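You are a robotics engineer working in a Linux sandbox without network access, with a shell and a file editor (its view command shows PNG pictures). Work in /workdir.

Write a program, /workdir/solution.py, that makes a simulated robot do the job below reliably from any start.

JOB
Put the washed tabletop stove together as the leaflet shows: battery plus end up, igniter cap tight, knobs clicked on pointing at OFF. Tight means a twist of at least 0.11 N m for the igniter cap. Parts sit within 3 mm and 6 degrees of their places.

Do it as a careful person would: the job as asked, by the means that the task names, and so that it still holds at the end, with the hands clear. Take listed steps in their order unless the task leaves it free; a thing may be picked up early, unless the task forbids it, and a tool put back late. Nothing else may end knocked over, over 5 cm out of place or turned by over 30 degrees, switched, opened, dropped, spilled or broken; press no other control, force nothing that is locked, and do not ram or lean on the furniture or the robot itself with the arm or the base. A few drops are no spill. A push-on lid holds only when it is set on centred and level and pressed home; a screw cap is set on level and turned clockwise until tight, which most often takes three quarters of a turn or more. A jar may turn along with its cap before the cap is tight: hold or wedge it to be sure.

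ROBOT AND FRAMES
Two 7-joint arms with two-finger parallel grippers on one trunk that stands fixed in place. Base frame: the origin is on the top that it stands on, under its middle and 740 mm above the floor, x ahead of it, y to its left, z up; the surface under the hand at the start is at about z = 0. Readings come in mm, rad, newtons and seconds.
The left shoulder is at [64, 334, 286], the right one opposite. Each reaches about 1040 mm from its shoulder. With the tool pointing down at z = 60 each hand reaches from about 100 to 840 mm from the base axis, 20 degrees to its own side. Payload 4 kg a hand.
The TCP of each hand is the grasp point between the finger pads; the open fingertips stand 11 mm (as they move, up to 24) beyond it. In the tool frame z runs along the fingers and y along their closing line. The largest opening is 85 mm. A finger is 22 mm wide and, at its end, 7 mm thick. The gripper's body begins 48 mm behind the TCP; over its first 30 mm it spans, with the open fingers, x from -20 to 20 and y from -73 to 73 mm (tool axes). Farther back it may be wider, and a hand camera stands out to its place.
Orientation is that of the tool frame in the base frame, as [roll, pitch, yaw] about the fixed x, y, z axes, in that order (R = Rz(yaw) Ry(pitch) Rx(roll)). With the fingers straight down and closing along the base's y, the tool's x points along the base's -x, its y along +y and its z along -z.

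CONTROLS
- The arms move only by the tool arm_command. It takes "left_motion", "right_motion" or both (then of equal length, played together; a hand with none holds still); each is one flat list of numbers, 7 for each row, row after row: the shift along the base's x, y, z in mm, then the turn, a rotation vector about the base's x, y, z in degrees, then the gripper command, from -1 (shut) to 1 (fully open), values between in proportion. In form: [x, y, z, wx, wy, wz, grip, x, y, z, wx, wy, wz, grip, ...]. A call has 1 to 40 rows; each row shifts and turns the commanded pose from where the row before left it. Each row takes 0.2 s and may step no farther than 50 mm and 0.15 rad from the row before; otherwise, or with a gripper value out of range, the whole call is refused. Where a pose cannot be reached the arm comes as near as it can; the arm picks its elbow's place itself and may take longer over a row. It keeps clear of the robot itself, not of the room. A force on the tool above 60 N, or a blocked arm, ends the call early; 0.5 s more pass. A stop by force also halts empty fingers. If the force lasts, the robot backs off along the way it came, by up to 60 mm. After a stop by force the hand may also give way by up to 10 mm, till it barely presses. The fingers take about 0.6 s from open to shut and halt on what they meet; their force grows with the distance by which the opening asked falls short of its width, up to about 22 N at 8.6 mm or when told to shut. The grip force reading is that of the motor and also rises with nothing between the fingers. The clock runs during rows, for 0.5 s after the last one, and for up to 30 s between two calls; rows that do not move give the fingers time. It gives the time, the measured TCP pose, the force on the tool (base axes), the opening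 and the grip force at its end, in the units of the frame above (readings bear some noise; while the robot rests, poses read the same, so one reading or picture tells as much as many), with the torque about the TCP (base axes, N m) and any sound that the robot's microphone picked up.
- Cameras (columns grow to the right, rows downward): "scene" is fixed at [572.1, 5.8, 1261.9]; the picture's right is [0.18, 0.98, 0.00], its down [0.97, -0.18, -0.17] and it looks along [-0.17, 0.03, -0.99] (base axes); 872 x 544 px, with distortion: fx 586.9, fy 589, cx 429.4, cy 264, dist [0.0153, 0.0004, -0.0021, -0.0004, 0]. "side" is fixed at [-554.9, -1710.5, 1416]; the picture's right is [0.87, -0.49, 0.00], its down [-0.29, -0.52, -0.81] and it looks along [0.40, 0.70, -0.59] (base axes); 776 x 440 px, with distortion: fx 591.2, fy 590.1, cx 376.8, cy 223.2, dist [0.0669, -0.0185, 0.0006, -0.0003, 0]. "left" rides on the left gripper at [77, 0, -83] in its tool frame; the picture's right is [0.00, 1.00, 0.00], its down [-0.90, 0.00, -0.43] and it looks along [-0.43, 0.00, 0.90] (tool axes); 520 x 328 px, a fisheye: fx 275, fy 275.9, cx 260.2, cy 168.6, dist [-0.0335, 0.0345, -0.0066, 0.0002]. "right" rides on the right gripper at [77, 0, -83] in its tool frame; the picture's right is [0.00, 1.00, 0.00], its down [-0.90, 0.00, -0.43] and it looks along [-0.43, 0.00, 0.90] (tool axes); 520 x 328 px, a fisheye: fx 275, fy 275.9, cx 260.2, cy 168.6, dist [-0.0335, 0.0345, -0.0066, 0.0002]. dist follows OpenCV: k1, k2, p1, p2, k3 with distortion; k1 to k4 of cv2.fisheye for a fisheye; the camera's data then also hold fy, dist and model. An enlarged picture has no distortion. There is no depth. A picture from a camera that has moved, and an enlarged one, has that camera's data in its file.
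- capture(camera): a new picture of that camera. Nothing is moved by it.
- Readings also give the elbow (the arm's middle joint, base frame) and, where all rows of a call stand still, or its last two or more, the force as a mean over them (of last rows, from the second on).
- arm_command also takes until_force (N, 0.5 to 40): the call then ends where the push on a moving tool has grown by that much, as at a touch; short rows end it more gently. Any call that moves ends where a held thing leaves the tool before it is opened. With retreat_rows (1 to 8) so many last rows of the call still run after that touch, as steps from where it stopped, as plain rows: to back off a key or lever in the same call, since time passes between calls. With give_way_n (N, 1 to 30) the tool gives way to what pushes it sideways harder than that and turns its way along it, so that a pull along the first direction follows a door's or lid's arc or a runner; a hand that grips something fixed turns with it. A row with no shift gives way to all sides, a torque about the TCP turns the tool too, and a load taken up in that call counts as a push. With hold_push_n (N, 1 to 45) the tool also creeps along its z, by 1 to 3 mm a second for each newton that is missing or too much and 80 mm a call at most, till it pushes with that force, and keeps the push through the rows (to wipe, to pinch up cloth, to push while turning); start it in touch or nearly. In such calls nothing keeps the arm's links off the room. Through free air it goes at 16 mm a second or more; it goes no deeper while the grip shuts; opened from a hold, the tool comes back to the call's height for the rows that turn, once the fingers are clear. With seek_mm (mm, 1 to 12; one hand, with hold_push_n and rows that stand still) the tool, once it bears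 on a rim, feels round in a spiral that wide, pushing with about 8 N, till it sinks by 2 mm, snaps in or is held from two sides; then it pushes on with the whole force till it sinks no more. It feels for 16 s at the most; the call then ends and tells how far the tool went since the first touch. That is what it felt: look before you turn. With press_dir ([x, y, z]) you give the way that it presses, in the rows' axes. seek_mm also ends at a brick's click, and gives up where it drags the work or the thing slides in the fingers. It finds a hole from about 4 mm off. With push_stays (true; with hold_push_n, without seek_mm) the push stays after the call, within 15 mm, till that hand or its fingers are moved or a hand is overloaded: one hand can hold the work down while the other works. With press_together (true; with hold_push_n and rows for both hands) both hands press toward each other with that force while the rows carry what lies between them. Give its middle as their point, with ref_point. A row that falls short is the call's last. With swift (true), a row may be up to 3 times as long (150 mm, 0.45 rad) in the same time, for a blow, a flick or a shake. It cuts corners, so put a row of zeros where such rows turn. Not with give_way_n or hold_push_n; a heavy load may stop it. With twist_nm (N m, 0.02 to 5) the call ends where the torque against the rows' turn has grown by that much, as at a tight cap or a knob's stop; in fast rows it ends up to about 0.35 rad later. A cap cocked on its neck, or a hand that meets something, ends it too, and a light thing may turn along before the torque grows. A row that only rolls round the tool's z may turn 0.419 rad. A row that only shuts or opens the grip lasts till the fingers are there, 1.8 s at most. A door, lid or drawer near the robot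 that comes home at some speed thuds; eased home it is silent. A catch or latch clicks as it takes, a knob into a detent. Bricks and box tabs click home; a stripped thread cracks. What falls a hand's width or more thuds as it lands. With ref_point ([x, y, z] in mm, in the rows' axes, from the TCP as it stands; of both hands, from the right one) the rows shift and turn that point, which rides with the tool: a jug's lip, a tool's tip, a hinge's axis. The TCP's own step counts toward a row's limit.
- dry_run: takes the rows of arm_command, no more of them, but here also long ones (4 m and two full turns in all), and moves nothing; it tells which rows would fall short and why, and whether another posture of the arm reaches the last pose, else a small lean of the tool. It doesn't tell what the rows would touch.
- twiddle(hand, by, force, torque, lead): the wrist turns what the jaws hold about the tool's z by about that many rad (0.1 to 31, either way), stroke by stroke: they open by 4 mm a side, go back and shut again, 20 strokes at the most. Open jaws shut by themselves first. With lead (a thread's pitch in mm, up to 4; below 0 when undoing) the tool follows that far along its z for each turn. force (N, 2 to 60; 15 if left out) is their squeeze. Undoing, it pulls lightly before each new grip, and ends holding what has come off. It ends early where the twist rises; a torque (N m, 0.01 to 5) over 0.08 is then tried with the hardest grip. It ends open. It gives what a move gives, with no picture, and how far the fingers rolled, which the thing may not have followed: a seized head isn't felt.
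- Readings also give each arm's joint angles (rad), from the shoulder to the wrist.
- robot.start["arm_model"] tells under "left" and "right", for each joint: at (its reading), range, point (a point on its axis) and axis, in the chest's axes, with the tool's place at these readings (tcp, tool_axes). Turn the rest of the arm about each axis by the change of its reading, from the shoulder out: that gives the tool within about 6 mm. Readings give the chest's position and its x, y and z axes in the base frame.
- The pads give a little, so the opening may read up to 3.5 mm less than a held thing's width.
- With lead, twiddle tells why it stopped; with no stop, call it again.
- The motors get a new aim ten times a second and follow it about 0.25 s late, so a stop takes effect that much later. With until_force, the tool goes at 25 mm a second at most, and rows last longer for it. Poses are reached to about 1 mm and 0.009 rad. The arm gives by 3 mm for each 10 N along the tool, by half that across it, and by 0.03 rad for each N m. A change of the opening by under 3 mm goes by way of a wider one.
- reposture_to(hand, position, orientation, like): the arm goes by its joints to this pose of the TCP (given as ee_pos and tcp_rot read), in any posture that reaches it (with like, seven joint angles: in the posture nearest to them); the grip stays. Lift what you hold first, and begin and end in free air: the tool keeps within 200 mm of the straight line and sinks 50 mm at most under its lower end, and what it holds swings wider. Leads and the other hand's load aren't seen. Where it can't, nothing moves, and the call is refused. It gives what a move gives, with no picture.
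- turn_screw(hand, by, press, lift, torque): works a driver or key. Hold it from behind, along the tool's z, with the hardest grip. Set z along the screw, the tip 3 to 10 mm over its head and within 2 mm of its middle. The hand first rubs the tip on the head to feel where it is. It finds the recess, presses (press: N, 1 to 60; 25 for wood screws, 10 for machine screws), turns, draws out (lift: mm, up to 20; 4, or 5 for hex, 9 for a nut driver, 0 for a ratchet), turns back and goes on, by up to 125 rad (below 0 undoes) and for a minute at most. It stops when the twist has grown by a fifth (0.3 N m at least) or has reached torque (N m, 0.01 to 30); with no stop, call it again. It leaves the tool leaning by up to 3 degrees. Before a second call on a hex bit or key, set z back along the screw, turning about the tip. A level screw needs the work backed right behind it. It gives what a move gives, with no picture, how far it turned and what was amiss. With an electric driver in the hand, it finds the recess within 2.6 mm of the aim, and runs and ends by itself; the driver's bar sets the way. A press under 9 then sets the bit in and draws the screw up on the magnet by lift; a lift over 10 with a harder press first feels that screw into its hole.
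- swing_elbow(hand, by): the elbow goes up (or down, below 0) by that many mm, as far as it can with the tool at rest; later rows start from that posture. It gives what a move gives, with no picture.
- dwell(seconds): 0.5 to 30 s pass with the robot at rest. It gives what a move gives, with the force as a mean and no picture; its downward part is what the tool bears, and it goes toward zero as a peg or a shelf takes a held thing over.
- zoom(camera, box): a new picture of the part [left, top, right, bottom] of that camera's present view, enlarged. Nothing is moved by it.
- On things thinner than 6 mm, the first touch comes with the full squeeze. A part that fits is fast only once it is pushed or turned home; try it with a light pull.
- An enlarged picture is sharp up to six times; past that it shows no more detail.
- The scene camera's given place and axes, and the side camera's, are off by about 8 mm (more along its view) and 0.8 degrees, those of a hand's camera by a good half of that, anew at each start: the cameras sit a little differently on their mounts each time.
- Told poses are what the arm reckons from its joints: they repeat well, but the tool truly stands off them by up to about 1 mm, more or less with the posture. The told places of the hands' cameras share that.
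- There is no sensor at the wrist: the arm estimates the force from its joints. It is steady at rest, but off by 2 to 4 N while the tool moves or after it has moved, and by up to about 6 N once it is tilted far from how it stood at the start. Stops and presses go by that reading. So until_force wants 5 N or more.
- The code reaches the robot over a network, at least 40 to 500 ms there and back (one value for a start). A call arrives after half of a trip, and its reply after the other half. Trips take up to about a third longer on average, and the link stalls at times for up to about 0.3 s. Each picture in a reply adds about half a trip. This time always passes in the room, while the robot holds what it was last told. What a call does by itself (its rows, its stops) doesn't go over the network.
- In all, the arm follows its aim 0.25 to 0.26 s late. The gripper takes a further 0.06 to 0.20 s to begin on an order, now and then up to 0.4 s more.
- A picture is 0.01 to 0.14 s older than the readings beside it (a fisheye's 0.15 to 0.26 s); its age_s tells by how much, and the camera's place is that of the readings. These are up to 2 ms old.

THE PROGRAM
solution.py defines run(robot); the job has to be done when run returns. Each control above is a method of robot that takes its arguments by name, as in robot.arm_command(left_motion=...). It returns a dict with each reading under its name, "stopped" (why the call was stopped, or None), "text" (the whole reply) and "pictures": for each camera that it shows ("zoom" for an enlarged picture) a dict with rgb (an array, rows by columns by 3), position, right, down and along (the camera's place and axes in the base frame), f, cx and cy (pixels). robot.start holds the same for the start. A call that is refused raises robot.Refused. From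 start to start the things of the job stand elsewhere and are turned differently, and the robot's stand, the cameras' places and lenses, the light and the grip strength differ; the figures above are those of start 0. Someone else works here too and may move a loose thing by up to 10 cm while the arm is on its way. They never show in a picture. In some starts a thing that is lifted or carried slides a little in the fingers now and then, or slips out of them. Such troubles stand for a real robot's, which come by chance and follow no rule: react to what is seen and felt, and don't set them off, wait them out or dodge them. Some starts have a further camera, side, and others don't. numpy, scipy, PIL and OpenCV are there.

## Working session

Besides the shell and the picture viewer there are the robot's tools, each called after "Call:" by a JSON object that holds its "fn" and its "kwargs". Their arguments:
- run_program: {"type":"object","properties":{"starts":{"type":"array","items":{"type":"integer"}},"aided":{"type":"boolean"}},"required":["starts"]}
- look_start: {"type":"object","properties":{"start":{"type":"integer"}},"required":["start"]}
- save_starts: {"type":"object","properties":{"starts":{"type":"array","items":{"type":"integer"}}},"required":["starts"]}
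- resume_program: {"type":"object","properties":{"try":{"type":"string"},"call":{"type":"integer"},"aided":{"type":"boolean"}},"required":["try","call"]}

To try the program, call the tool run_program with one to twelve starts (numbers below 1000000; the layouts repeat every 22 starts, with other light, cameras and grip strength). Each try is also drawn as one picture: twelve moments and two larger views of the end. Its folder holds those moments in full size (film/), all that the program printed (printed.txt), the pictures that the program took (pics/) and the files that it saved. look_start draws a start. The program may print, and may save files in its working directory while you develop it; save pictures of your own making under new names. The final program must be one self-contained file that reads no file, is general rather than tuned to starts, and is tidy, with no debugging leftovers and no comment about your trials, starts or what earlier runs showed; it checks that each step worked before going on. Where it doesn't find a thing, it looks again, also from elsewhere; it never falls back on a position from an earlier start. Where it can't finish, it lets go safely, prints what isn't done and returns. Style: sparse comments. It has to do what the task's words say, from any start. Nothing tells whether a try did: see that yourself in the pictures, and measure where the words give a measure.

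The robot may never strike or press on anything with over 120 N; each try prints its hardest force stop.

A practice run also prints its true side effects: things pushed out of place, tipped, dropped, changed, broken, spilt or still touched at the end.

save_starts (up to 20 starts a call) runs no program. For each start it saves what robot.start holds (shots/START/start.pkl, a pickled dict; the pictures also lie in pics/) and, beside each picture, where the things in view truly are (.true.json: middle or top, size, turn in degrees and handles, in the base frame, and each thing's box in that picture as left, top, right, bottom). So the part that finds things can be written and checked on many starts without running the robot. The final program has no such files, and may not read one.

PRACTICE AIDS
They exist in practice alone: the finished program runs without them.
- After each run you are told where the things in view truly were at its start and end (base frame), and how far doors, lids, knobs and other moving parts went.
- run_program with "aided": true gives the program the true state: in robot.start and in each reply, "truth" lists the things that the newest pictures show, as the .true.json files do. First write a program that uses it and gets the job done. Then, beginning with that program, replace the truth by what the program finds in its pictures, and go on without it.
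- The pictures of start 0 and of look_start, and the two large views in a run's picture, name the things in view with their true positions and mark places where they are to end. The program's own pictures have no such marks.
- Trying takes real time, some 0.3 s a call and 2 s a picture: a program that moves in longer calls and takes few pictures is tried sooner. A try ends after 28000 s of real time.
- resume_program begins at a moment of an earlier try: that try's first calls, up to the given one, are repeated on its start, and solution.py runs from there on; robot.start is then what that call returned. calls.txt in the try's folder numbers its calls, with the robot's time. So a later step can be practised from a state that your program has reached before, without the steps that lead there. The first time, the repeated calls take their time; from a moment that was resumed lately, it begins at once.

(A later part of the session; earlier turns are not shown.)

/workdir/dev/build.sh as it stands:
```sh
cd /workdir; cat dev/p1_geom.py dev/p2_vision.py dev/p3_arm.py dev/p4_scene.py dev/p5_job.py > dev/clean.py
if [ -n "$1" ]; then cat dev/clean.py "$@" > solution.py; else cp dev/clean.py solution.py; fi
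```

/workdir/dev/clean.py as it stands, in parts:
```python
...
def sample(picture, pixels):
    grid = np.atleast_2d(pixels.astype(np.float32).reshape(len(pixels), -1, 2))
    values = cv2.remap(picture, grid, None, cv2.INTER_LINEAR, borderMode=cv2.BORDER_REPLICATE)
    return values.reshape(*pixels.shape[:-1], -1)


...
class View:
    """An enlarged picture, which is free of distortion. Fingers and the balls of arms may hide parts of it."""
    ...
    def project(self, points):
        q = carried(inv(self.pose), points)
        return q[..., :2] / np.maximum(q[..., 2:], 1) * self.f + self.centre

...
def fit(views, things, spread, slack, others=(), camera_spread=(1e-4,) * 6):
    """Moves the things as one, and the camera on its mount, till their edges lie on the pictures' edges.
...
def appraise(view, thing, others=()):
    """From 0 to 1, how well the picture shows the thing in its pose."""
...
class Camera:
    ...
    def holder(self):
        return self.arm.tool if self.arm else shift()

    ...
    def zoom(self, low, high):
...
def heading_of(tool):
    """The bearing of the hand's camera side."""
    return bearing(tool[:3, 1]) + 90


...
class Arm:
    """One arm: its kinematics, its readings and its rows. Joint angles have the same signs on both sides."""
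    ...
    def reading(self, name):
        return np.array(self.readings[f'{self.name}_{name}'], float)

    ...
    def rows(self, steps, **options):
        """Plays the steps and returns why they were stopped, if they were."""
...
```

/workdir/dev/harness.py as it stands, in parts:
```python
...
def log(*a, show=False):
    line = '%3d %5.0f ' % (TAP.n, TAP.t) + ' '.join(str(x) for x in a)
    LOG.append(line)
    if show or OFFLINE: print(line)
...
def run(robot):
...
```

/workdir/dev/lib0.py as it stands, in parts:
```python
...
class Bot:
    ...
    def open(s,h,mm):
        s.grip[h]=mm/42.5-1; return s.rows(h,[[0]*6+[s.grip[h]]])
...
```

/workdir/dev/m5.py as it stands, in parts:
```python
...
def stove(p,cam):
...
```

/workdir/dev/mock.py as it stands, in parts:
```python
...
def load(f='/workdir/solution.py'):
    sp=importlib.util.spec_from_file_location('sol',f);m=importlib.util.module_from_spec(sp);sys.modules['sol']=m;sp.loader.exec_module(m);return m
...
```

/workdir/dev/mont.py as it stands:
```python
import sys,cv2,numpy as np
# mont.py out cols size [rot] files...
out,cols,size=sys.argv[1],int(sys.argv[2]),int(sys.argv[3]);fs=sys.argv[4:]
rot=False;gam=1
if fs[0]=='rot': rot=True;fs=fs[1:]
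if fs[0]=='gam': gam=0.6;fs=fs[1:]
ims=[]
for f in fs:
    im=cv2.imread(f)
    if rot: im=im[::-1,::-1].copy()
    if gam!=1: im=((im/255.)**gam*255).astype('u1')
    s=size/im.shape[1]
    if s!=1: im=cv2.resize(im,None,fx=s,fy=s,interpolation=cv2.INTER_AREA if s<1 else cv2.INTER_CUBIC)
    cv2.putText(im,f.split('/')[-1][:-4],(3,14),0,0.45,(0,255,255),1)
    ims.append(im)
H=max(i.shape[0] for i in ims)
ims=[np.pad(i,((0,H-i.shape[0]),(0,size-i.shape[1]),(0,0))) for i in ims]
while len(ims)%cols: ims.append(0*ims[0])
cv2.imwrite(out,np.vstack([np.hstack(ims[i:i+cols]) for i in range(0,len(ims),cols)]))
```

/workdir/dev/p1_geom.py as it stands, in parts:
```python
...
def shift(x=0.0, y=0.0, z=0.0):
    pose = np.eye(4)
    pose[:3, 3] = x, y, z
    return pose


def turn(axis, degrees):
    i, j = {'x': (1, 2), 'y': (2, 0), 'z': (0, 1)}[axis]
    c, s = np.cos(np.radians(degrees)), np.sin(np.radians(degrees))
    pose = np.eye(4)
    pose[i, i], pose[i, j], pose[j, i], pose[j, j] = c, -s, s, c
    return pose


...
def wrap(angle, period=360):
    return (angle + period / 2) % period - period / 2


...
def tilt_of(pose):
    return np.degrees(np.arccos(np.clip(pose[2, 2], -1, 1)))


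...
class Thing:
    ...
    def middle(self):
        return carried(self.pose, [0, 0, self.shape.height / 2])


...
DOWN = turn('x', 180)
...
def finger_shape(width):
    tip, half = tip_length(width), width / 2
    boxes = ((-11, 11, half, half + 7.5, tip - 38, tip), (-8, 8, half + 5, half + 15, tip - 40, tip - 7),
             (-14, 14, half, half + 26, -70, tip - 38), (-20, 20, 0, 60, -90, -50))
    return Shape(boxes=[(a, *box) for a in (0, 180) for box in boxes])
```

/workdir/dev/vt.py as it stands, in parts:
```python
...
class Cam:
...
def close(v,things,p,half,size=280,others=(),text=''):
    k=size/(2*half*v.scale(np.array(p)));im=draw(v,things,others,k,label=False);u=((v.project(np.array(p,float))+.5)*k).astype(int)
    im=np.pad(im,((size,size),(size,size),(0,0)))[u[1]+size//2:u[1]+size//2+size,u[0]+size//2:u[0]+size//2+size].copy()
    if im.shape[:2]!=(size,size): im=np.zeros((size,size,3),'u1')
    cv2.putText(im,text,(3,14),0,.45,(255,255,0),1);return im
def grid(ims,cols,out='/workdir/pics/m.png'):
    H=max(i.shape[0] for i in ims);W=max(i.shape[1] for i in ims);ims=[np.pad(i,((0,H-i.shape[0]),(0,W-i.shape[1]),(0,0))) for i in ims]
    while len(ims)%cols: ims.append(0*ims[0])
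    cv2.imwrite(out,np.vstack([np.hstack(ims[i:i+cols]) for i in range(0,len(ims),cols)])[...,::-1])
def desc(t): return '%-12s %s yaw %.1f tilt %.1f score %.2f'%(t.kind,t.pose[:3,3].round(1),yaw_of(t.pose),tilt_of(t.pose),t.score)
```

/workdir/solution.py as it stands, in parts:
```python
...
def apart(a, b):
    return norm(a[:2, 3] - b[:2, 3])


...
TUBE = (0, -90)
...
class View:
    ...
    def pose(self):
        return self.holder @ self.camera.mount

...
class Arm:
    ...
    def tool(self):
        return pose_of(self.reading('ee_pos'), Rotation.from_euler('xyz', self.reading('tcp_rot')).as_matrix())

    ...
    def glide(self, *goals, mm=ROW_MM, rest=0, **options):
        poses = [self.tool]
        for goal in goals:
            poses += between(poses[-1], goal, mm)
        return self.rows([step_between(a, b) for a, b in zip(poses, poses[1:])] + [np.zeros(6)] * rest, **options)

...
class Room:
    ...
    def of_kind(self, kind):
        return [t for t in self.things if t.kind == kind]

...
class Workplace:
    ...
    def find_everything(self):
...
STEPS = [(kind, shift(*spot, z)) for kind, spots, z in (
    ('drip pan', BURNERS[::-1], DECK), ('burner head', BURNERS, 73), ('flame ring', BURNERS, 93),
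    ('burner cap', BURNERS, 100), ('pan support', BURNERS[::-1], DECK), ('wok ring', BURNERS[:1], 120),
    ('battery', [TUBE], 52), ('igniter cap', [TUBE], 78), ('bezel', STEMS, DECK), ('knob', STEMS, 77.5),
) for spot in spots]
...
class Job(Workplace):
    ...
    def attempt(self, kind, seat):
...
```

```bash
cd /workdir; sed -n '/STATE/,$p' runs/010_start0/log.txt | cut -c1-330
```

```text
 25    41 STATE battery
 25    41 next_move == right battery [ 439.7 -339.4   -0. ] y-0.1 t0.0 s0.85 cost 0.29 lean 0 open 30 final True goal [238.5 122.4  58. ] 
 26    46     13r R  [ 439.7 -338.8  124.5] F [-0.8  0.5 -0.6] Tz -0.15 op 30.4  
 27    46 spot_again True battery [ 437.5 -338.8   -0. ] y-0.1 t0.0 s0.85 TRUE d[-0.5  1.2 -0. ] y-166.0 t0 z[0.0, 50.0] #15
 27    46 spot_again True holder [ 376.4 -332.4    0. ] y-0.1 t0.0 s1.00 #15
 28    47     3r R  [ 437.9 -338.9   89.7] F [-1.3 -2.2  2. ] Tz -0.02 op 30.4  
 29    48     6r R {'until_force': 8} [ 437.3 -339.5   59.5] F [-2.7 -0.5  2.8] Tz -0.11 op 30.4  
 30    50     1r R  [ 437.3 -339.2   59.8] F [-2.7 -1.2  2.2] Tz -0.18 op 13.9  
 31    51     2r R  [ 437.8 -339.5   83.9] F [-1.5 -0.4  0.5] Tz -0.25 op 13.9  
 32    55     17r R  [237.8 122.2 180.9] F [-1.1 -1.8 -0.7] Tz -0.16 op 13.9  
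 33    55 sight_load None battery [237.5 121.4 120.1] y61.2 t0.2 s0.85 TRUE d[-1.6 -1.5 -0.9] y-104.0 t0 z[121.0, 171.0] #16
 33    55 sight_stove [-0.49, -0.14, 0.08, 0.0, 0.0, 0.01] #16
 34    56     4r R  [238.6 122.2 160.7] F [-1.1 -2.8  0.5] Tz 0.04 op 13.9  
 35    59     10r R {'until_force': 8} [238.7 123.1 117.6] F [-4.1 -3.   1.2] Tz 0.15 op 13.9  
 35    59 lower -1.2536282842970081 
 36    60     1r R  [238.9 123.4 117.4] F [-1.5  0.1  0. ] Tz -0.01 op 21.6  
 37    61     5r R  [239.  123.1 182.4] F [-0.5 -1.4  1.5] Tz -0.04 op 21.6  
 38    61 sight_stove [-0.39, 0.15, 0.01, -0.0, -0.0, -0.0] #17
 38    61 is_seated False battery [238.  122.2  52.2] y61.3 t0.4 s0.85 off [ -0.5  -0.1   0.2  -0.2  -0.6 150.2] TRUE d[-0.1  0.1  0.2] y-105.0 t0 z[52.0, 102.0] #17 
 38    61 STATE igniter cap
 38    61 next_move == left igniter cap [ 314.5 -333.1   -0. ] y-0.1 t0.0 s0.87 cost 0.85 lean 0 open 44 final True goal [238.5 122.4  78. ] 
 39    71     39r R  [ -90.4 -589.7  171.3] F [-1.1 -0.8  0.6] Tz -0.10 op 21.6  
 40    76     23r L  [ 314.2 -333.5   99.5] F [-0.6 -0.5  1.8] Tz 0.11 op 44.4  
 41    76 spot_again True igniter cap [ 313.5 -332.6    0.1] y-0.1 t0.0 s0.87 #18
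 42    77     3r L  [ 313.9 -332.8   63.9] F [-1.   0.3  2.5] Tz -0.04 op 44.4  
 43    79     6r L {'until_force': 8} [ 313.2 -332.9   34.4] F [0.6 0.6 1.2] Tz -0.03 op 44.4  
 44    80     1r L  [ 313.4 -332.7   34.3] F [0.4 0.6 1.2] Tz -0.08 op 31.6  
 45    81     2r L  [ 312.5 -332.8   58.6] F [0.2 0.  0.8] Tz -0.27 op 31.6  
 46    85     15r L  [238.8 122.4 154.7] F [ 0.8 -0.4  0.6] Tz 0.01 op 31.6  
 47    85 sight_load None igniter cap [238.8 122.3 120.6] y31.1 t2.1 s0.87 #19
 47    85 sight_stove [-0.16, -0.05, 0.0, -0.0, -0.0, -0.0] #19
 48    86     4r L  [238.9 121.7 133.9] F [ 0.  -0.6  2.3] Tz 0.20 op 31.6  
 49    88     6r L {'until_force': 8} [239.1 122.2 119.3] F [ 0.5 -0.8  3.4] Tz -0.10 op 31.6 STOP stopped in row 6 (left hand): the force on the tool changed  stopped in row 6 (left hand): the force on the tool changed by as much as was asked; the commanded pose now lies on the row's line, as far along as the tool got
 49    88 lower 7.22610009959476 
 51   111     twiddle L {'by': 6, 'force': 15, 'torque': 0.2, 'lead': 2} [238.3 122.2 118.3] F [-1.7  0.9  0.9] Tz 0.04 op 47.5  fingers rolled: 6.004 | strokes: 3
 52   111 [{'name': 'tabletop stove', 'centre': [329.0, 124.0, 46.0], 'size': [420.0, 250.0, 92.0], 'yaw': -89.0, 'tilt': 0, 'foot_top_z': [0.0, 92.0]}, {'name': 'knob bezel', 'centre': [117.0, -451.0, 5.0], 'size': [46.0, 46.0, 9.0], 'yaw': -170.0, 'tilt': 0, 'foot_top_z': [0.0, 9.0]}, {'name': 'knob bezel', 'centre': [441.0, -
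 53   145     twiddle L {'by': 6, 'force': 15, 'torque': 0.2, 'lead': 2} [238.6 122.4 117. ] F [0.5 1.2 1.7] Tz 0.05 op 47.5  fingers rolled: 6.004 | strokes: 4
 54   145 [{'name': 'tabletop stove', 'centre': [329.0, 124.0, 46.0], 'size': [420.0, 250.0, 92.0], 'yaw': -89.0, 'tilt': 0, 'foot_top_z': [0.0, 92.0]}, {'name': 'knob bezel', 'centre': [117.0, -451.0, 5.0], 'size': [46.0, 46.0, 9.0], 'yaw': -170.0, 'tilt': 0, 'foot_top_z': [0.0, 9.0]}, {'name': 'knob bezel', 'centre': [441.0, -
 55   178     twiddle L {'by': 6, 'force': 15, 'torque': 0.2, 'lead': 2} [238.6 122.2 116.2] F [-0.5  0.6  2.3] Tz 0.12 op 47.2  fingers rolled: 6.004 | strokes: 4
 56   178 [{'name': 'tabletop stove', 'centre': [329.0, 124.0, 46.0], 'size': [420.0, 250.0, 92.0], 'yaw': -89.0, 'tilt': 0, 'foot_top_z': [0.0, 92.0]}, {'name': 'knob bezel', 'centre': [117.0, -451.0, 5.0], 'size': [46.0, 46.0, 9.0], 'yaw': -170.0, 'tilt': 0, 'foot_top_z': [0.0, 9.0]}, {'name': 'knob bezel', 'centre': [441.0, -
 57   180     1r L  [238.6 122.2 116.1] F [-0.7  0.4  2.2] Tz 0.12 op 55.2  
 58   181     5r L  [238.4 122.3 181. ] F [ 0.  -0.6  0.6] Tz 0.00 op 55.2  
 59   181 sight_stove [0.19, 0.0, 0.01, -0.0, 0.0, 0.0] #24
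 59   181 is_seated True igniter cap [238.6 122.6  79. ] y-100.4 t0.8 s0.87 off [  0.1   0.2   1.   -0.1   0.8 -11.5] #24 
 59   181 STATE bezel
 59   181 next_move == right bezel [ 443.  -442.7   -0. ] y-0.1 t0.0 s0.95 cost 0.38 lean 0 open 58 final True goal [236.4 227.3  68. ] 
 60   187     20r R  [ 443.  -442.4   88.3] F [-0.9 -0.5  0.1] Tz -0.13 op 57.6  
 61   187 spot_again True bezel [ 441.  -442.2    0. ] y-0.1 t0.0 s0.95 TRUE d[-0.   0.8 -0.5] y-64.0 t0 z[0.0, 9.0] #25
 62   188     3r R  [ 440.9 -442.4   53.1] F [-0.8 -0.8 -0.7] Tz 0.14 op 57.6  
 63   190     6r R {'until_force': 8} [ 441.5 -442.3   24.4] F [-0.8 -1.9  0.7] Tz -0.09 op 57.6  
 64   191     1r R  [ 441.3 -442.1   24.3] F [-1.9 -1.2  0.3] Tz -0.03 op 0.0  
 65   193     1r R  [ 441.3 -442.1   24.5] F [-1.1 -1.1  0.7] Tz -0.13 op 58.3  
 65   193 TROUBLE the fingers missed the bezel
 65   193 Traceback (most recent call last):
  File "solution.py", line 1588, in run
    experiment(Job(TAP))
    ~~~~~~~~~~^^^^^^^^^^
  File "solution.py", line 1614, in experiment
    if job.attempt(kind,seat) or any(t.kind==kind and apart(t.pose,job.stove.pose@seat)<10 for t in job.room.things): break
       ~~~~~~~~~~~^^^^^^^^^^^
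  File "solution.py", line 1571, in _att
    try: return _attempt(job, *a)
                ~~~~~~~~^^^^^^^^^
  File "solution.py", line 1446, in attempt
    if not self.pick(plan):
           ~~~~~~~~~^^^^^^
  File "solution.py", line 1354, in pick
    raise Trouble(f'the fingers missed the {part.kind}')
<run_path>.Trouble: the fingers missed the bezel

 65   193 END cpu 12 pics 26
```

```bash
cd /workdir; ls runs/010_start0/pics/*zoom.png | tail -11; python3 dev/mont.py pics/m.png 4 400 gam $(ls runs/010_start0/pics/*zoom.png | tail -8); python3 - <<'EOF'
import pickle
d=pickle.load(open('/workdir/runs/010_start0/tape.pkl','rb'))
for i in (50,62,63): n,k,r=d['tape'][i];print(n,{a:b for a,b in r.items() if a not in('truth','text','pictures') and (i==50 or 'right_tcp' in a)})
EOF
```

```text
runs/010_start0/pics/033_zoom.png
runs/010_start0/pics/041_zoom.png
runs/010_start0/pics/047_zoom.png
runs/010_start0/pics/052_zoom.png
runs/010_start0/pics/059_zoom.png
runs/010_start0/pics/063_zoom.png
runs/010_start0/pics/066_zoom.png
runs/010_start0/pics/069_zoom.png
runs/010_start0/pics/072_zoom.png
runs/010_start0/pics/075_zoom.png
runs/010_start0/pics/077_zoom.png
twiddle {'stopped': None, 'time_s': 110.8, 'left_ee_pos': [238.3, 122.2, 118.3], 'left_tcp_rot': [3.111, -0.04, 2.662], 'left_contact_force': [-1.7, 0.9, 0.9], 'left_mean force': [-1.62, 0.72, 1.13], 'left_wrist_torque': [-0.02, -0.15, 0.04], 'left_opening': 47.5, 'left_grip_force': 0.0, 'left_joint angles': [0.01, 0.592, -1.199, 2.255, 0.752, 0.862, 1.902], 'left_elbow': [290.1, 337.0, 637.8], 'right_ee_pos': [-90.5, -589.5, 171.3], 'right_tcp_rot': [3.138, 0.004, -2.1], 'right_contact_force': [-2.5, -1.3, 0.4], 'right_mean force': [-2.63, -1.21, 0.57], 'right_wrist_torque': [0.31, -0.48, -0.06], 'right_opening': 21.6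, 'right_grip_force': 0.3, 'right_joint angles': [-1.408, 0.216, 0.815, 2.182, -0.208, 0.824, 0.255], 'right_elbow': [68.0, -425.4, 695.9], 'chest position': [-0.2, 0.1, 285.6], 'chest axes': [[1.0, 0.0, 0.0], [0.0, 1.0, 0.0], [0.0, 0.0, 1.0]], 'fingers rolled': 6.004, 'strokes': 3}
arm_command {'right_tcp_rot': [-3.138, 0.0, -0.265]}
arm_command {'right_tcp_rot': [-3.138, 0.002, -0.265]}
```

View /workdir/pics/m.png

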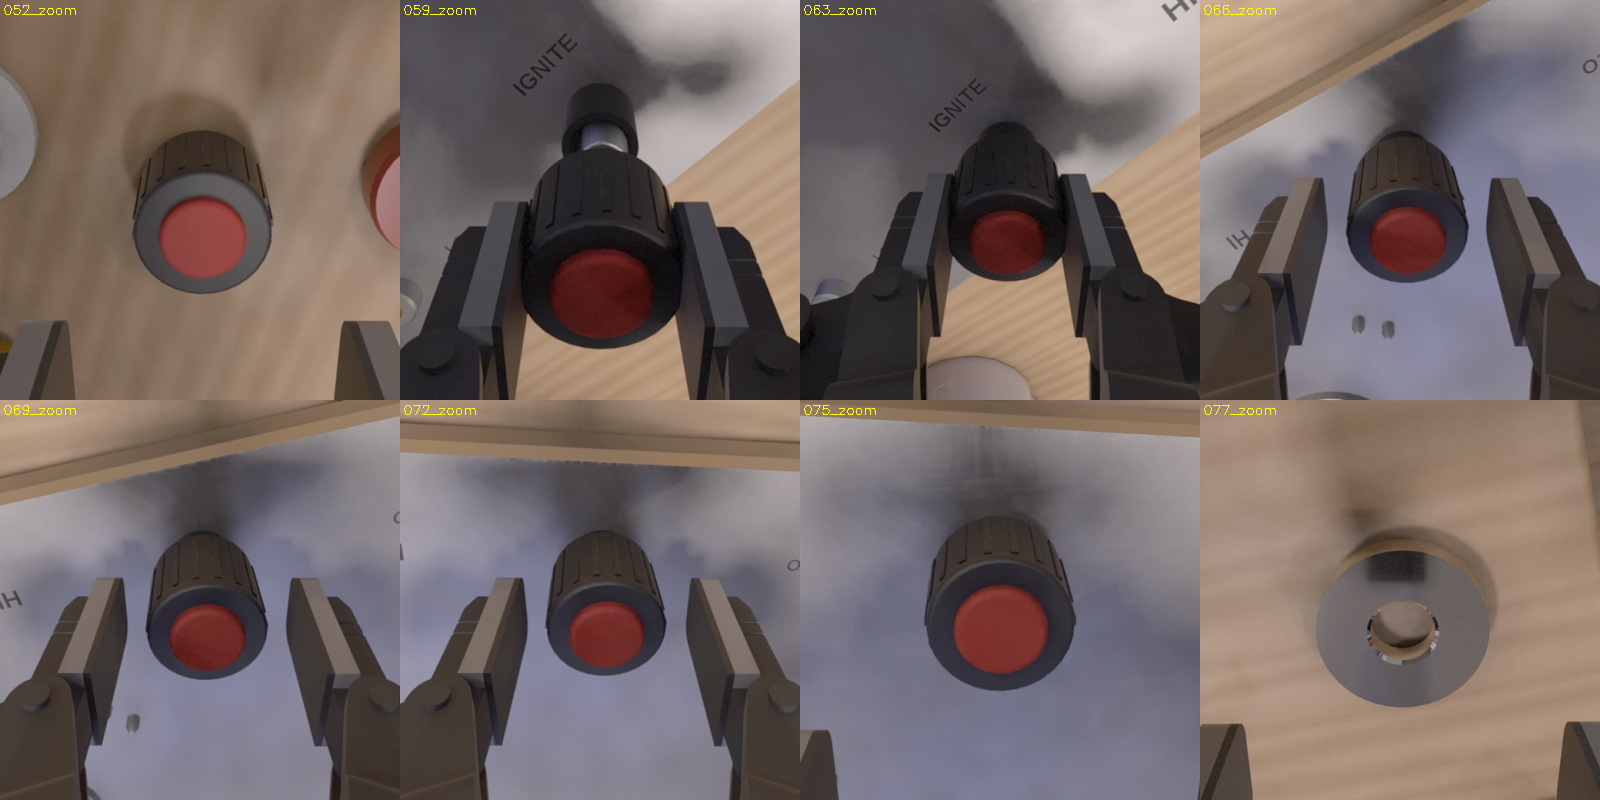

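```bash
cd /workdir; cat >> dev/vt.py <<'EOF'
class Run:
    def __init__(s,name):
        s.dir=sorted(glob.glob(f'/workdir/runs/{name}') or glob.glob(f'/workdir/runs/{name}*'))[-1];s.d=pickle.load(open(s.dir+'/tape.pkl','rb'))
        s.files=sorted(glob.glob(s.dir+'/pics/*zoom.png'),key=lambda f:int(f.split('/')[-1].split('_')[0]));s.pics=[];rd=dict(s.d['start'])
        for i,(n,k,r) in enumerate(s.d['tape']):
            if isinstance(r,str): continue
            if n=='zoom': s.pics.append((i,k['camera'],r['pictures']['zoom'],dict(rd),r.get('truth')))
            else: rd.update(r)
        s.files=s.files[-len(s.pics):]
    def state(s,call):
        c=[(x['n'],x['state']) for x in s.d['cases']]+list(s.d['states'].items())
        return max([x for x in c if x[0]<=call+1] or c[:1],key=lambda x:x[0])[1]
    def things(s,st):
        out=[]
        for k,p,sc,f in st['things']:
            t=Thing(k,p.copy());t.score,t.fitted=sc,f;out.append(t)
        return out
    def view(s,i,st=None):
        call,cam,d,rd,truth=s.pics[i];st=st or s.state(call);c=Cam(st['mounts'][cam][0]);c.table_tone=st['mounts'][cam][1];c.name=cam
        d=dict(d,rgb=cv2.imread(s.files[i])[...,::-1]);arms=[Arm(None,rd,n) for n in ('left','right')]
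        balls=np.vstack([a.balls() for a in arms if a.name!=cam])
        if cam=='scene': v=View(c,d,shift(),[],balls)
        else:
            a=arms[cam=='right'];c.arm=a;v=View(c,d,a.tool,[Thing('fingers',a.tool,finger_shape(a.opening))],balls)
        v.truth,v.things,v.rd=truth,s.things(st),rd
        return v
EOF
cat > dev/d2.py <<'EOF'
exec(open('/workdir/dev/vt.py').read())
r=Run('010');ims=[]
for i in range(20,25):
    v=r.view(i);best=[]
    for z in range(76,88,2):
        t=Thing('igniter cap',shift(238.5,122.4,z));fit([v],[t],(.3,.3,3,1,1,1),2);t.score=appraise(v,t);best.append(t)
    t=max(best,key=lambda t:t.score);print(i,desc(t),tilt_of(v.holder));ims.append(close(v,[t],t.middle(),30))
grid(ims,5)
EOF
python3 dev/d2.py; ls runs/010_start0/film; cat runs/010_start0/calls.txt | sed -n '48,58p'
```

```text
20 igniter cap  [238.6 122.5  85.4] yaw 0.0 tilt 0.3 score 0.78 177.92711060843882
21 igniter cap  [238.6 122.5  83.5] yaw 0.0 tilt 0.6 score 0.94 177.11499323342733
22 igniter cap  [238.6 122.8  81.5] yaw 0.0 tilt 0.7 score 0.94 177.07385366219302
23 igniter cap  [238.5 122.5  79.5] yaw 0.0 tilt 0.5 score 0.94 177.27553252144835
24 igniter cap  [238.5 122.5  79.5] yaw -0.0 tilt 0.3 score 0.94 177.2755325214486
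00_0s.png
01_13s.png
02_19s.png
03_33s.png
04_47s.png
05_55s.png
06_71s.png
07_76s.png
08_87s.png
09_145s.png
10_179s.png
11_193s.png
48 86.5 s arm_command
49 88.3 s arm_command
50 88.3 s zoom
51 110.8 s twiddle
52 110.9 s zoom
53 144.6 s twiddle
54 144.7 s zoom
55 178.5 s twiddle
56 178.6 s zoom
57 179.6 s arm_command
58 181.2 s arm_command
```

```bash
cd /workdir; cat > dev/resume.py <<'EOF'
# resume.py run call [x.py]  -> solution.py with the state embedded
import sys,pickle,base64,glob,subprocess
d=pickle.load(open(sorted(glob.glob(f'/workdir/runs/{sys.argv[1]}') or glob.glob(f'/workdir/runs/{sys.argv[1]}*'))[-1]+'/tape.pkl','rb'));n=int(sys.argv[2])
st=d['states'].get(n) or max([c for c in d['cases'] if c['n']<=n],key=lambda c:c['n'])['state']
print('states at',list(d['states']))
open('/workdir/dev/res.py','w').write('\nRESUME=%r\n'%base64.b64encode(pickle.dumps(st)))
subprocess.run(['bash','/workdir/dev/build.sh','dev/harness.py','dev/res.py',*sys.argv[3:]])
EOF
cat > dev/x.py <<'EOF'
def experiment(job):
    job.held=None
    job.find_everything()
    arm=job.arms[0]
    for i in range(2):
        arm.call('twiddle', hand=arm.name, by=12, force=15, torque=0.2, lead=2)
        job.cameras[arm].zoom((150,100),(370,320))
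        if arm.readings['stopped']: break
    arm.width=48;arm.glide(shift(z=70)@arm.tool)
    for k,z in (('igniter cap',78),('battery',52)):
        t=job.room.of_kind(k)[0];t.pose=job.stove.pose@shift(*TUBE,z);t.fitted=True
    def click(arm):
        job.cameras[arm].zoom((150,100),(370,320));log([t for t in TAP.truth if t['name']=='stove knob'])
        for f in (12,18,25):
            arm.glide(shift(z=-8)@arm.tool,mm=1,until_force=f)
            job.cameras[arm].zoom((150,100),(370,320));log([t for t in TAP.truth if t['name']=='stove knob'])
            if 'click' in arm.readings['text']: break
            arm.glide(shift(z=f*.3)@arm.tool)
    job.click_on=click
    def sl(view):
        arm,part,grip=job.held;part.pose=arm.tool@grip
    job.sight_load=sl
    for kind,seat in STEPS[13:]:
        for i in range(2):
            try:
                if job.attempt(kind,seat) or any(t.kind==kind and apart(t.pose,job.stove.pose@seat)<10 for t in job.room.things): break
            except Trouble:
                for a in job.arms:
                    if a.tool[2,3]<60: a.glide(shift(z=60)@a.tool)
        for t in job.room.things:
            if t.kind==kind and t.pose[2,3]>40: t.fitted=True
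EOF
python3 dev/resume.py 010 56 dev/x.py
```

```text
states at [25, 38, 59]
```

Call:
{"fn": "resume_program", "kwargs": {"try": "010_start0", "call": 56, "aided": true}}

```text
start 0: the program ran to its end; ended at 277 s after 54 calls; force stops 0; side effects: none; picture: runs/011_start0/film.png
truly, at the start (base frame, mm): tabletop stove middle [329.0, 124.0, 46.0], turned -89.0 degrees; drip pan middle [242.0, 618.0, 8.0], turned 3.0 degrees; burner head middle [122.0, -79.0, 13.0], turned -179.0 degrees; flame ring middle [454.0, -165.0, 7.0], turned 64.0 degrees; burner cap middle [330.0, -150.0, 6.0], turned -83.0 degrees; pan support middle [194.0, 444.0, 30.0], turned -81.0 degrees; knob bezel middle [117.0, -451.0, 5.0], turned -170.0 degrees; drip pan middle [443.0, 646.0, 8.0], turned -113.0 degrees; burner head middle [192.0, -236.0, 13.0], turned 89.0 degrees; flame ring middle [367.0, -248.0, 7.0], turned -84.0 degrees; burner cap middle [470.0, -256.0, 6.0], turned -82.0 degrees; pan support middle [429.0, 459.0, 30.0], turned 84.0 degrees; knob bezel middle [441.0, -443.0, 5.0], turned -64.0 degrees; wok ring middle [621.0, -205.0, 20.0], turned 10.0 degrees; battery middle [438.0, -340.0, 25.0], turned -166.0 degrees; stove knob middle [256.0, -351.0, 14.0], turned 25.0 degrees
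truly, at the end (base frame, mm): tabletop stove middle [329.0, 124.0, 46.0], turned -89.0 degrees; drip pan middle [242.0, 618.0, 8.0], turned 3.0 degrees; burner head middle [122.0, -79.0, 13.0], turned -179.0 degrees; flame ring middle [454.0, -165.0, 7.0], turned 64.0 degrees; burner cap middle [330.0, -150.0, 6.0], turned -83.0 degrees; pan support middle [194.0, 444.0, 30.0], turned -81.0 degrees; knob bezel middle [117.0, -451.0, 5.0], turned -170.0 degrees; drip pan middle [443.0, 646.0, 8.0], turned -113.0 degrees; burner head middle [192.0, -236.0, 13.0], turned 89.0 degrees; flame ring middle [367.0, -248.0, 7.0], turned -84.0 degrees; burner cap middle [470.0, -256.0, 6.0], turned -82.0 degrees; pan support middle [429.0, 459.0, 30.0], turned 84.0 degrees; knob bezel middle [241.0, 18.0, 73.0], turned 10.0 degrees; wok ring middle [621.0, -205.0, 20.0], turned 10.0 degrees; battery middle [238.0, 122.0, 77.0], turned -105.0 degrees; stove knob middle [256.0, -351.0, 14.0], turned 25.0 degrees
 10   205 TROUBLE the fingers missed the bezel
 13   208 TROUBLE the bezel is no longer where it was
 54   276 TROUBLE the left arm finds no free way
 54   276 TROUBLE the left arm finds no free way
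 54   276 END cpu 5 pics 15
```

```bash
cd /workdir; ls runs; cat runs/011*/log.txt | cut -c1-260 | sed 's/stopped in row.*//'
```

```text
002_start1
004_start0
005_start0
006_start0
007_start14
007_start2
007_start4
008_start0
009_start0
009_start13
009_start4
010_start0
011_start0
  1   180     dwell R {'seconds': 0.5} [ -90.5 -589.4  171.5] F [-1.  -0.3 -0.8] Tz -0.12 op 21.6  
  2   193     twiddle L {'by': 12, 'force': 15, 'torque': 0.2, 'lead': 2} [238.7 122.4 116.4] F [-1.   0.5  1.1] Tz -0.04 op 47.2 STOP the twist at the wrist rose to the torque asked for fingers rolled: 0.384 | strokes: 2 | stopped: the twist at the wrist rose
  4   194     2r L  [238.2 122.3 187.1] F [0.4 0.3 0.1] Tz -0.07 op 47.2  
  4   194 STATE bezel
  4   194 next_move == right bezel [ 443.  -442.7   -0. ] y-0.1 t0.0 s0.95 cost 0.38 lean 0 open 58 final True goal [236.4 227.3  68. ] 
  5   199     20r R  [ 442.9 -442.5   88.2] F [-1.8 -1.6  0.1] Tz -0.31 op 57.6  
  6   199 spot_again True bezel [ 440.7 -442.2    0.1] y-0.1 t0.0 s0.95 TRUE d[-0.3  0.8 -0.4] y-64.0 t0 z[0.0, 9.0] #1
  7   201     3r R  [ 440.6 -442.    53.4] F [-1.9 -1.6  0.5] Tz 0.03 op 57.6  
  8   202     6r R {'until_force': 8} [ 441.  -442.1   23.4] F [ 0.4 -1.3  2.1] Tz -0.10 op 57.6  
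  9   204     1r R  [ 441.5 -442.7   24.3] F [-0.4 -2.   4.4] Tz 0.00 op 0.0  
 10   205     1r R  [ 440.9 -442.5   23.5] F [-1.9 -1.1  0.6] Tz -0.09 op 58.3  
 10   205 TROUBLE the fingers missed the bezel
 11   206     2r R  [ 441.1 -442.    84.2] F [-1.4 -1.8  1. ] Tz -0.12 op 58.3  
 11   206 STATE bezel
 11   206 next_move == right bezel [ 440.7 -442.2    0.1] y-0.1 t0.0 s0.95 cost 0.38 lean 0 open 58 final True goal [236.4 227.3  68. ] 
 12   208     3r R  [ 441.  -442.1   88.2] F [-0.4 -1.4 -0.5] Tz -0.31 op 58.3  
 13   208 spot_again False bezel [ 440.7 -442.2    0.1] y-0.1 t0.0 s0.95 #2
 13   208 TROUBLE the bezel is no longer where it was
 13   208 STATE bezel
 14   208 take_in scene missing ['bezel'] #3
 15   208 take_in scene missing [] #4
 15   208 next_move == right bezel [ 503.3 -435.1    0. ] y0.0 t0.0 s0.92 cost 0.38 lean 0 open 58 final True goal [240.5  17.4  68. ] 
 16   211     4r R  [ 503.  -435.3   88.4] F [-1.5 -1.2 -0.9] Tz -0.22 op 58.3  
 17   211 spot_again True bezel [ 501.  -434.7    0.1] y0.0 t0.0 s0.92 TRUE d[-1.   1.3 -0.4] y-66.0 t0 z[0.0, 9.0] #5
 18   212     3r R  [ 500.6 -434.8   53.1] F [-1.6 -0.4 -0.7] Tz 0.02 op 58.3  
 19   214     6r R {'until_force': 8} [ 501.2 -435.1   24.2] F [-3.2 -0.5  2.2] Tz 0.07 op 58.3  
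 20   216     1r R  [ 501.1 -435.2   24.1] F [-2.9 -0.7  1.6] Tz -0.04 op 45.6  
 21   216     2r R  [ 501.9 -434.7   48.1] F [-1.9 -2.1 -0.7] Tz -0.33 op 45.6  
 22   221     reposture_to L  [238.  121.7 186.1] F [-0.4  1.8  0.9] Tz 0.03 op 47.2  
 23   228     30r L  [360.1 330.5 170.7] F [-0.1  1.6  1.2] Tz -0.06 op 47.2  
 24   232     18r R  [241.1  16.6 137.4] F [-0.9 -1.   0. ] Tz -0.03 op 45.6  
 25   232 sight_stove [-0.3, -0.08, 0.03, -0.0, -0.0, -0.0] #6
 26   234     4r R  [240.3  17.2 115.7] F [-1.  -1.4  0.3] Tz 0.12 op 45.6  
 27   236     6r R {'until_force': 8} [240.5  18.   91.8] F [-1.6 -0.9  0.7] Tz -0.12 op 45.6 STOP 
 27   236 lower -0.2507196856868461 
 28   237     1r R  [241.3  17.7  91.8] F [-1.5 -0.8  0. ] Tz -0.03 op 54.0  
 29   238     6r R  [240.5  17.4 157.3] F [-1.5 -2.1  0.3] Tz -0.28 op 54.0  
 30   238 sight_stove [-0.53, -0.02, 0.02, -0.0, -0.0, -0.0] #7
 30   238 is_seated True bezel [240.3  17.6  68. ] y76.1 t0.1 s0.92 off [ -0.2   0.3   0.   -0.    0.1 165. ] TRUE d[-0.7 -0.4 -0.5] y10.0 t0 z[68.0, 77.0] #7 
 30   238 STATE knob
 30   238 next_move == right knob [ 350.2 -465.2   -0. ] y35.4 t0.0 s0.87 cost 0.10 lean 0 open 23 final True goal [236.4 227.3  77.5] 
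 31   243     18r R  [ 350.6 -464.7  104.1] F [-1.6  0.3  0.2] Tz -0.08 op 22.8  
 32   243 spot_again True knob [ 348.9 -464.3    0.1] y36.9 t0.0 s0.87 #8
 33   244     3r R  [ 348.6 -464.1   69.5] F [-2.3 -1.1  0.1] Tz -0.16 op 22.8  
 34   246     7r R {'until_force': 8} [ 348.7 -464.1   38.8] F [-1.5 -1.   0.5] Tz -0.05 op 22.8  
 35   248     1r R  [ 348.6 -464.    38.9] F [-1.4 -1.1  1.1] Tz -0.09 op 10.0  
 36   248     2r R  [ 348.8 -464.2   62.6] F [-0.8 -0.1 -0.5] Tz -0.12 op 10.0  
 37   254     20r L  [-90.  589.6 170.3] F [1.  0.1 0.5] Tz 0.04 op 47.2  
 38   261     32r R  [236.8 227.4 152.6] F [-1.2 -0.4 -0.2] Tz 0.09 op 10.0  
 39   261 sight_stove [-0.3, -0.13, 0.04, 0.0, -0.0, 0.01] #9
 40   263     4r R  [236.6 226.9 132.8] F [-1.1 -0.1  0.4] Tz 0.02 op 10.0  
 41   264     5r R {'until_force': 8} [236.2 227.3 120. ] F [-2.4 -0.4  1.4] Tz -0.02 op 10.0 STOP 
 41   264 lower 3.618584856135101 
 42   264 [{'name': 'stove knob', 'centre': [256.0, -351.0, 14.0], 'size': [36.0, 36.0, 28.0], 'yaw': 25.0, 'tilt': 0, 'foot_top_z': [0.0, 28.0]}]
 43   267     8r R {'until_force': 12} [236.2 227.3 120. ] F [-2.  -0.3  1.1] Tz -0.09 op 10.0 STOP 
 44   267 [{'name': 'stove knob', 'centre': [256.0, -351.0, 14.0], 'size': [36.0, 36.0, 28.0], 'yaw': 25.0, 'tilt': 0, 'foot_top_z': [0.0, 28.0]}]
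 45   268     1r R  [236.2 227.3 120. ] F [-3.2  1.6 -5.7] Tz -0.03 op 10.0  
 46   270     8r R {'until_force': 18} [236.2 227.3 120. ] F [-4.6 -2.3  5.5] Tz -0.01 op 10.0  
 47   270 [{'name': 'stove knob', 'centre': [256.0, -351.0, 14.0], 'size': [36.0, 36.0, 28.0], 'yaw': 25.0, 'tilt': 0, 'foot_top_z': [0.0, 28.0]}]
 48   271     1r R  [236.2 227.3 120. ] F [-3.9  0.5 -2.8] Tz -0.11 op 10.0  
 49   273     8r R {'until_force': 25} [236.2 227.4 120. ] F [-4.8 -4.2 10.4] Tz -0.10 op 10.0  
 50   273 [{'name': 'stove knob', 'centre': [256.0, -351.0, 14.0], 'size': [36.0, 36.0, 28.0], 'yaw': 25.0, 'tilt': 0, 'foot_top_z': [0.0, 28.0]}]
 51   274     1r R  [236.2 227.3 120. ] F [-4.   0.  -1.2] Tz -0.19 op 10.0  
 52   275     1r R  [236.7 227.4 120.3] F [-0.8 -0.7  0.2] Tz -0.05 op 18.0  
 53   276     5r R  [236.5 227.4 186. ] F [-1.7 -1.8 -0.2] Tz -0.28 op 18.0  
 54   276 sight_stove [-0.09, 0.19, -0.0, -0.0, -0.0, 0.0] #14
 54   276 is_seated True knob [236.2 227.3  77.7] y-88.4 t0.3 s0.87 off [-0.3 -0.1  0.2 -0.   0.3  0.4] #14 
 54   276 STATE knob
 54   276 next_move == left knob [ 257.1 -351.1   -0. ] y24.6 t0.0 s0.89 cost 0.62 lean 0 open 23 final True goal [240.5  17.4  77.5] 
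 54   276 TROUBLE the left arm finds no free way
 54   276 STATE knob
 54   276 next_move == left knob [ 257.1 -351.1   -0. ] y24.6 t0.0 s0.89 cost 0.62 lean 0 open 23 final True goal [240.5  17.4  77.5] 
 54   276 TROUBLE the left arm finds no free way
 54   276 END cpu 5 pics 15
```

```bash
cd /workdir; cat > dev/d2.py <<'EOF'
exec(open('/workdir/dev/vt.py').read())
r=Run('011');ims=[]
for i in (1,26,40,42,45):
    n,k,x=r.d['tape'][i];print(i+1,[a for a in x if not a.startswith(('left','right','chest'))],[l for l in x['text'].split('\n') if not l.startswith(('left','right','chest'))])
for i in range(9,15):
    v=r.view(i);best=[]
    for dz in range(-6,7,2):
        t=Thing('knob',shift(236.4,227.3,(v.holder[2,3]-38.9 if i<14 else 78)+dz)@turn('z',-88.8));fit([v],[t],(1,1,3,1,1,1),2);t.score=appraise(v,t);best.append(t)
    t=max(best,key=lambda t:t.score);print(i,desc(t),v.holder[2,3]-t.pose[2,3]);ims.append(close(v,[t],t.middle(),35,400))
grid(ims,3)
EOF
python3 dev/d2.py
```

```text
2 ['stopped', 'text', 'time_s', 'fingers rolled', 'strokes', 'truth', 'pictures'] ['time_s: 193.0', 'fingers rolled: 0.384', 'strokes: 2', 'stopped: the twist at the wrist rose to the torque asked for']
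27 ['stopped', 'text', 'time_s', 'stopped in row 6 (right hand)', 'truth', 'pictures'] ['time_s: 235.8', "stopped in row 6 (right hand): the force on the tool changed by as much as was asked; the commanded pose now lies on the row's line, as far along as the tool got"]
41 ['stopped', 'text', 'time_s', 'heard', 'stopped in row 5 (right hand)', 'truth', 'pictures'] ['time_s: 264.4', 'heard: snap', "stopped in row 5 (right hand): the force on the tool changed by as much as was asked; the commanded pose now lies on the row's line, as far along as the tool got"]
43 ['stopped', 'text', 'time_s', 'stopped in row 8 (right hand)', 'truth', 'pictures'] ['time_s: 266.9', "stopped in row 8 (right hand): the force on the tool changed by as much as was asked; the commanded pose now lies on the row's line, as far along as the tool got"]
46 ['stopped', 'text', 'time_s', 'truth', 'pictures'] ['time_s: 269.9']
9 knob         [236.9 226.9 110. ] yaw -88.5 tilt 0.6 score 0.96 42.5843373633998
10 knob         [236.1 227.3  78.1] yaw -88.8 tilt 0.1 score 0.95 41.90777965793721
11 knob         [236.1 227.3  78.2] yaw -88.9 tilt 0.1 score 0.93 41.819072484065444
12 knob         [236.2 227.3  77.4] yaw -88.7 tilt 0.3 score 0.91 42.562228397770824
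13 knob         [236.4 227.3  77.3] yaw -88.7 tilt 0.3 score 0.93 42.713572358434746
14 knob         [236.3 227.3  77.4] yaw -88.6 tilt 0.3 score 0.78 108.60651415749933
```

View /workdir/pics/m.png

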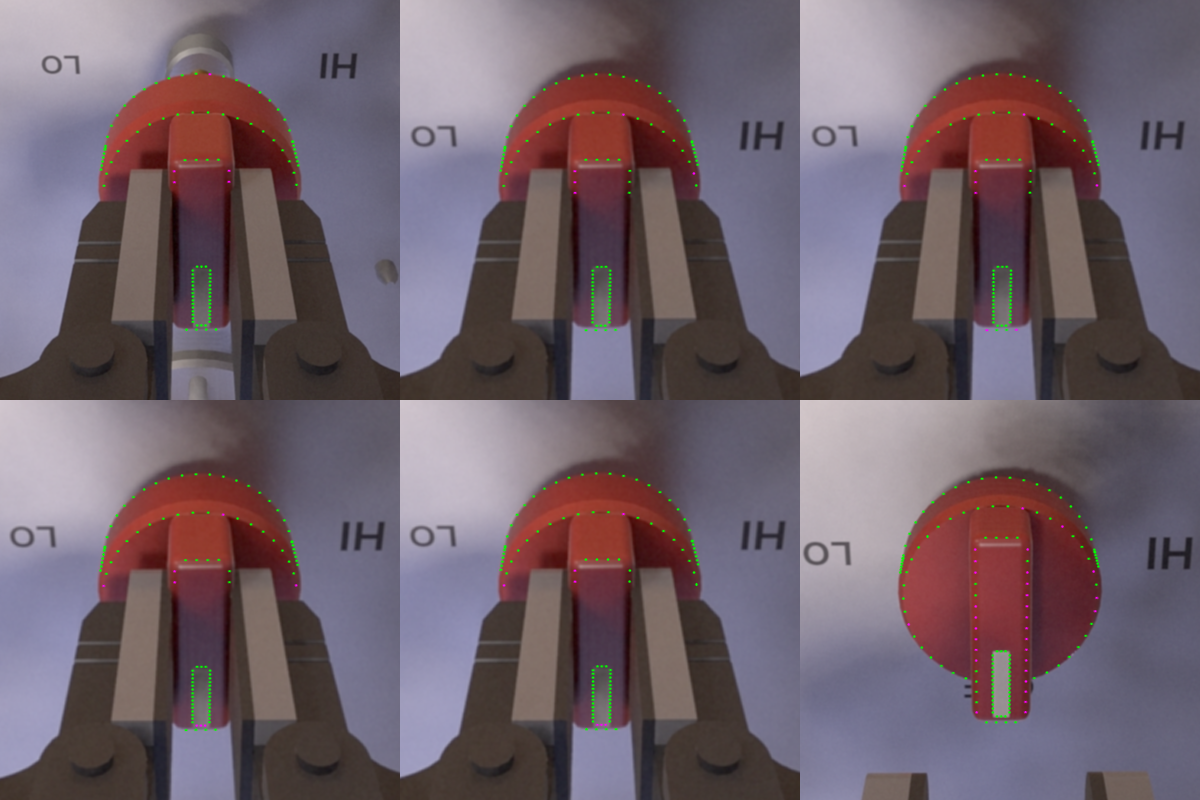

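```bash
cd /workdir; cat > dev/x.py <<'EOF'
def experiment(job):
    job.held=None
    job.find_everything()
    arm=job.arms[0]
    arm.width=47
    T=shift(238.5,122.5,114)@turn('z',heading_of(arm.tool))@DOWN
    arm.glide(T,rest=2);arm.glide(T,rest=2)
    arm.grip(0);h0=heading_of(arm.tool);o=[]
    def st(d,n):
        for i in range(n):
            arm.readings.pop('heard',0)
            arm.rows([np.r_[0,0,0,0,0,-d]]);o.append('%.1f:%.2f%s'%(wrap(h0-heading_of(arm.tool)),arm.reading('wrist_torque')[2],arm.readings.get('heard','')))
        job.cameras[arm].zoom((190,150),(330,290))
        log(' '.join(o),show=True);o.clear()
    st(0,1)
    for k in range(6): st(3,6)
    st(-2,6)
EOF
python3 dev/resume.py 010 56 dev/x.py
```

```text
states at [25, 38, 59]
```

Call:
{"fn": "resume_program", "kwargs": {"try": "010_start0", "call": 56, "aided": true}}

```text
start 0: the program ran to its end; ended at 217 s after 55 calls; force stops 0; side effects: ts igniter is still touched; picture: runs/012_start0/film.png
truly, at the start (base frame, mm): tabletop stove middle [329.0, 124.0, 46.0], turned -89.0 degrees; drip pan middle [242.0, 618.0, 8.0], turned 3.0 degrees; burner head middle [122.0, -79.0, 13.0], turned -179.0 degrees; flame ring middle [454.0, -165.0, 7.0], turned 64.0 degrees; burner cap middle [330.0, -150.0, 6.0], turned -83.0 degrees; pan support middle [194.0, 444.0, 30.0], turned -81.0 degrees; knob bezel middle [117.0, -451.0, 5.0], turned -170.0 degrees; drip pan middle [443.0, 646.0, 8.0], turned -113.0 degrees; burner head middle [192.0, -236.0, 13.0], turned 89.0 degrees; flame ring middle [367.0, -248.0, 7.0], turned -84.0 degrees; burner cap middle [470.0, -256.0, 6.0], turned -82.0 degrees; pan support middle [429.0, 459.0, 30.0],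 turned 84.0 degrees; knob bezel middle [441.0, -443.0, 5.0], turned -64.0 degrees; wok ring middle [621.0, -205.0, 20.0], turned 10.0 degrees; battery middle [438.0, -340.0, 25.0], turned -166.0 degrees; stove knob middle [256.0, -351.0, 14.0], turned 25.0 degrees
truly, at the end (base frame, mm): tabletop stove middle [329.0, 124.0, 46.0], turned -89.0 degrees; drip pan middle [242.0, 618.0, 8.0], turned 3.0 degrees; burner head middle [122.0, -79.0, 13.0], turned -179.0 degrees; flame ring middle [454.0, -165.0, 7.0], turned 64.0 degrees; burner cap middle [330.0, -150.0, 6.0], turned -83.0 degrees; pan support middle [194.0, 444.0, 30.0], turned -81.0 degrees; knob bezel middle [117.0, -451.0, 5.0], turned -170.0 degrees; drip pan middle [443.0, 646.0, 8.0], turned -113.0 degrees; burner head middle [192.0, -236.0, 13.0], turned 89.0 degrees; flame ring middle [367.0, -248.0, 7.0], turned -84.0 degrees; burner cap middle [470.0, -256.0, 6.0], turned -82.0 degrees; pan support middle [429.0, 459.0, 30.0], turned 84.0 degrees; knob bezel middle [441.0, -443.0, 5.0], turned -64.0 degrees; wok ring middle [621.0, -205.0, 20.0], turned 10.0 degrees; stove knob middle [256.0, -351.0, 14.0], turned 25.0 degrees; stove knob middle [349.0, -465.0, 14.0], turned 37.0 degrees
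  6   184 0.0:0.03
 13   189 3.2:0.03 6.2:0.04 9.1:-0.06 12.2:-0.05 15.0:-0.03 17.9:0.10
 20   193 20.8:0.16 23.8:0.05 27.1:0.05 29.7:0.11 32.7:0.04 35.8:0.17
 27   198 38.9:0.15 41.3:0.41 44.2:0.28 47.2:0.39 50.3:0.44 53.4:0.25
 34   203 56.3:0.40 59.8:0.16 62.5:0.21 65.8:0.23 68.5:0.11 71.7:0.21
 41   207 74.5:0.26 77.4:0.36 80.3:0.55 83.4:0.47 86.6:0.29 89.3:0.42
 48   212 92.3:0.48 95.3:0.36 98.3:0.24 101.5:0.27 104.4:0.27 107.8:0.17
 55   217 106.8:-0.21 104.7:-0.19 102.5:-0.14 100.7:-0.15 98.2:-0.02 96.4:-0.03
 55   217 END cpu 0 pics 8
```

```bash
cd /workdir; cat > dev/d2.py <<'EOF'
exec(open('/workdir/dev/vt.py').read())
r=Run('012');st=Run('010').state(56);ims=[]
for i in range(8):
    v=r.view(i,st)
    a=np.radians(np.arange(0,360,.25));z=np.linspace(107,80,70)
    P=np.stack([238.5+16.2*np.cos(a)+0*z[:,None],122.5+16.2*np.sin(a)+0*z[:,None],z[:,None]+0*a],-1)
    im=(np.clip(sample(v.rgb,v.project(P))/90,0,1)**.7*255).astype('u1');im[:,abs(wrap(np.degrees(a)-heading_of(v.holder)))>65]=0;ims.append(im)
grid(ims,1)
EOF
python3 dev/d2.py; grep -o "op [0-9.]*" runs/012*/log.txt | sort | uniq -c
```

```text
      1 op 21.6
      1 op 31.2
     32 op 31.6
     11 op 31.9
      2 op 47.2
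```

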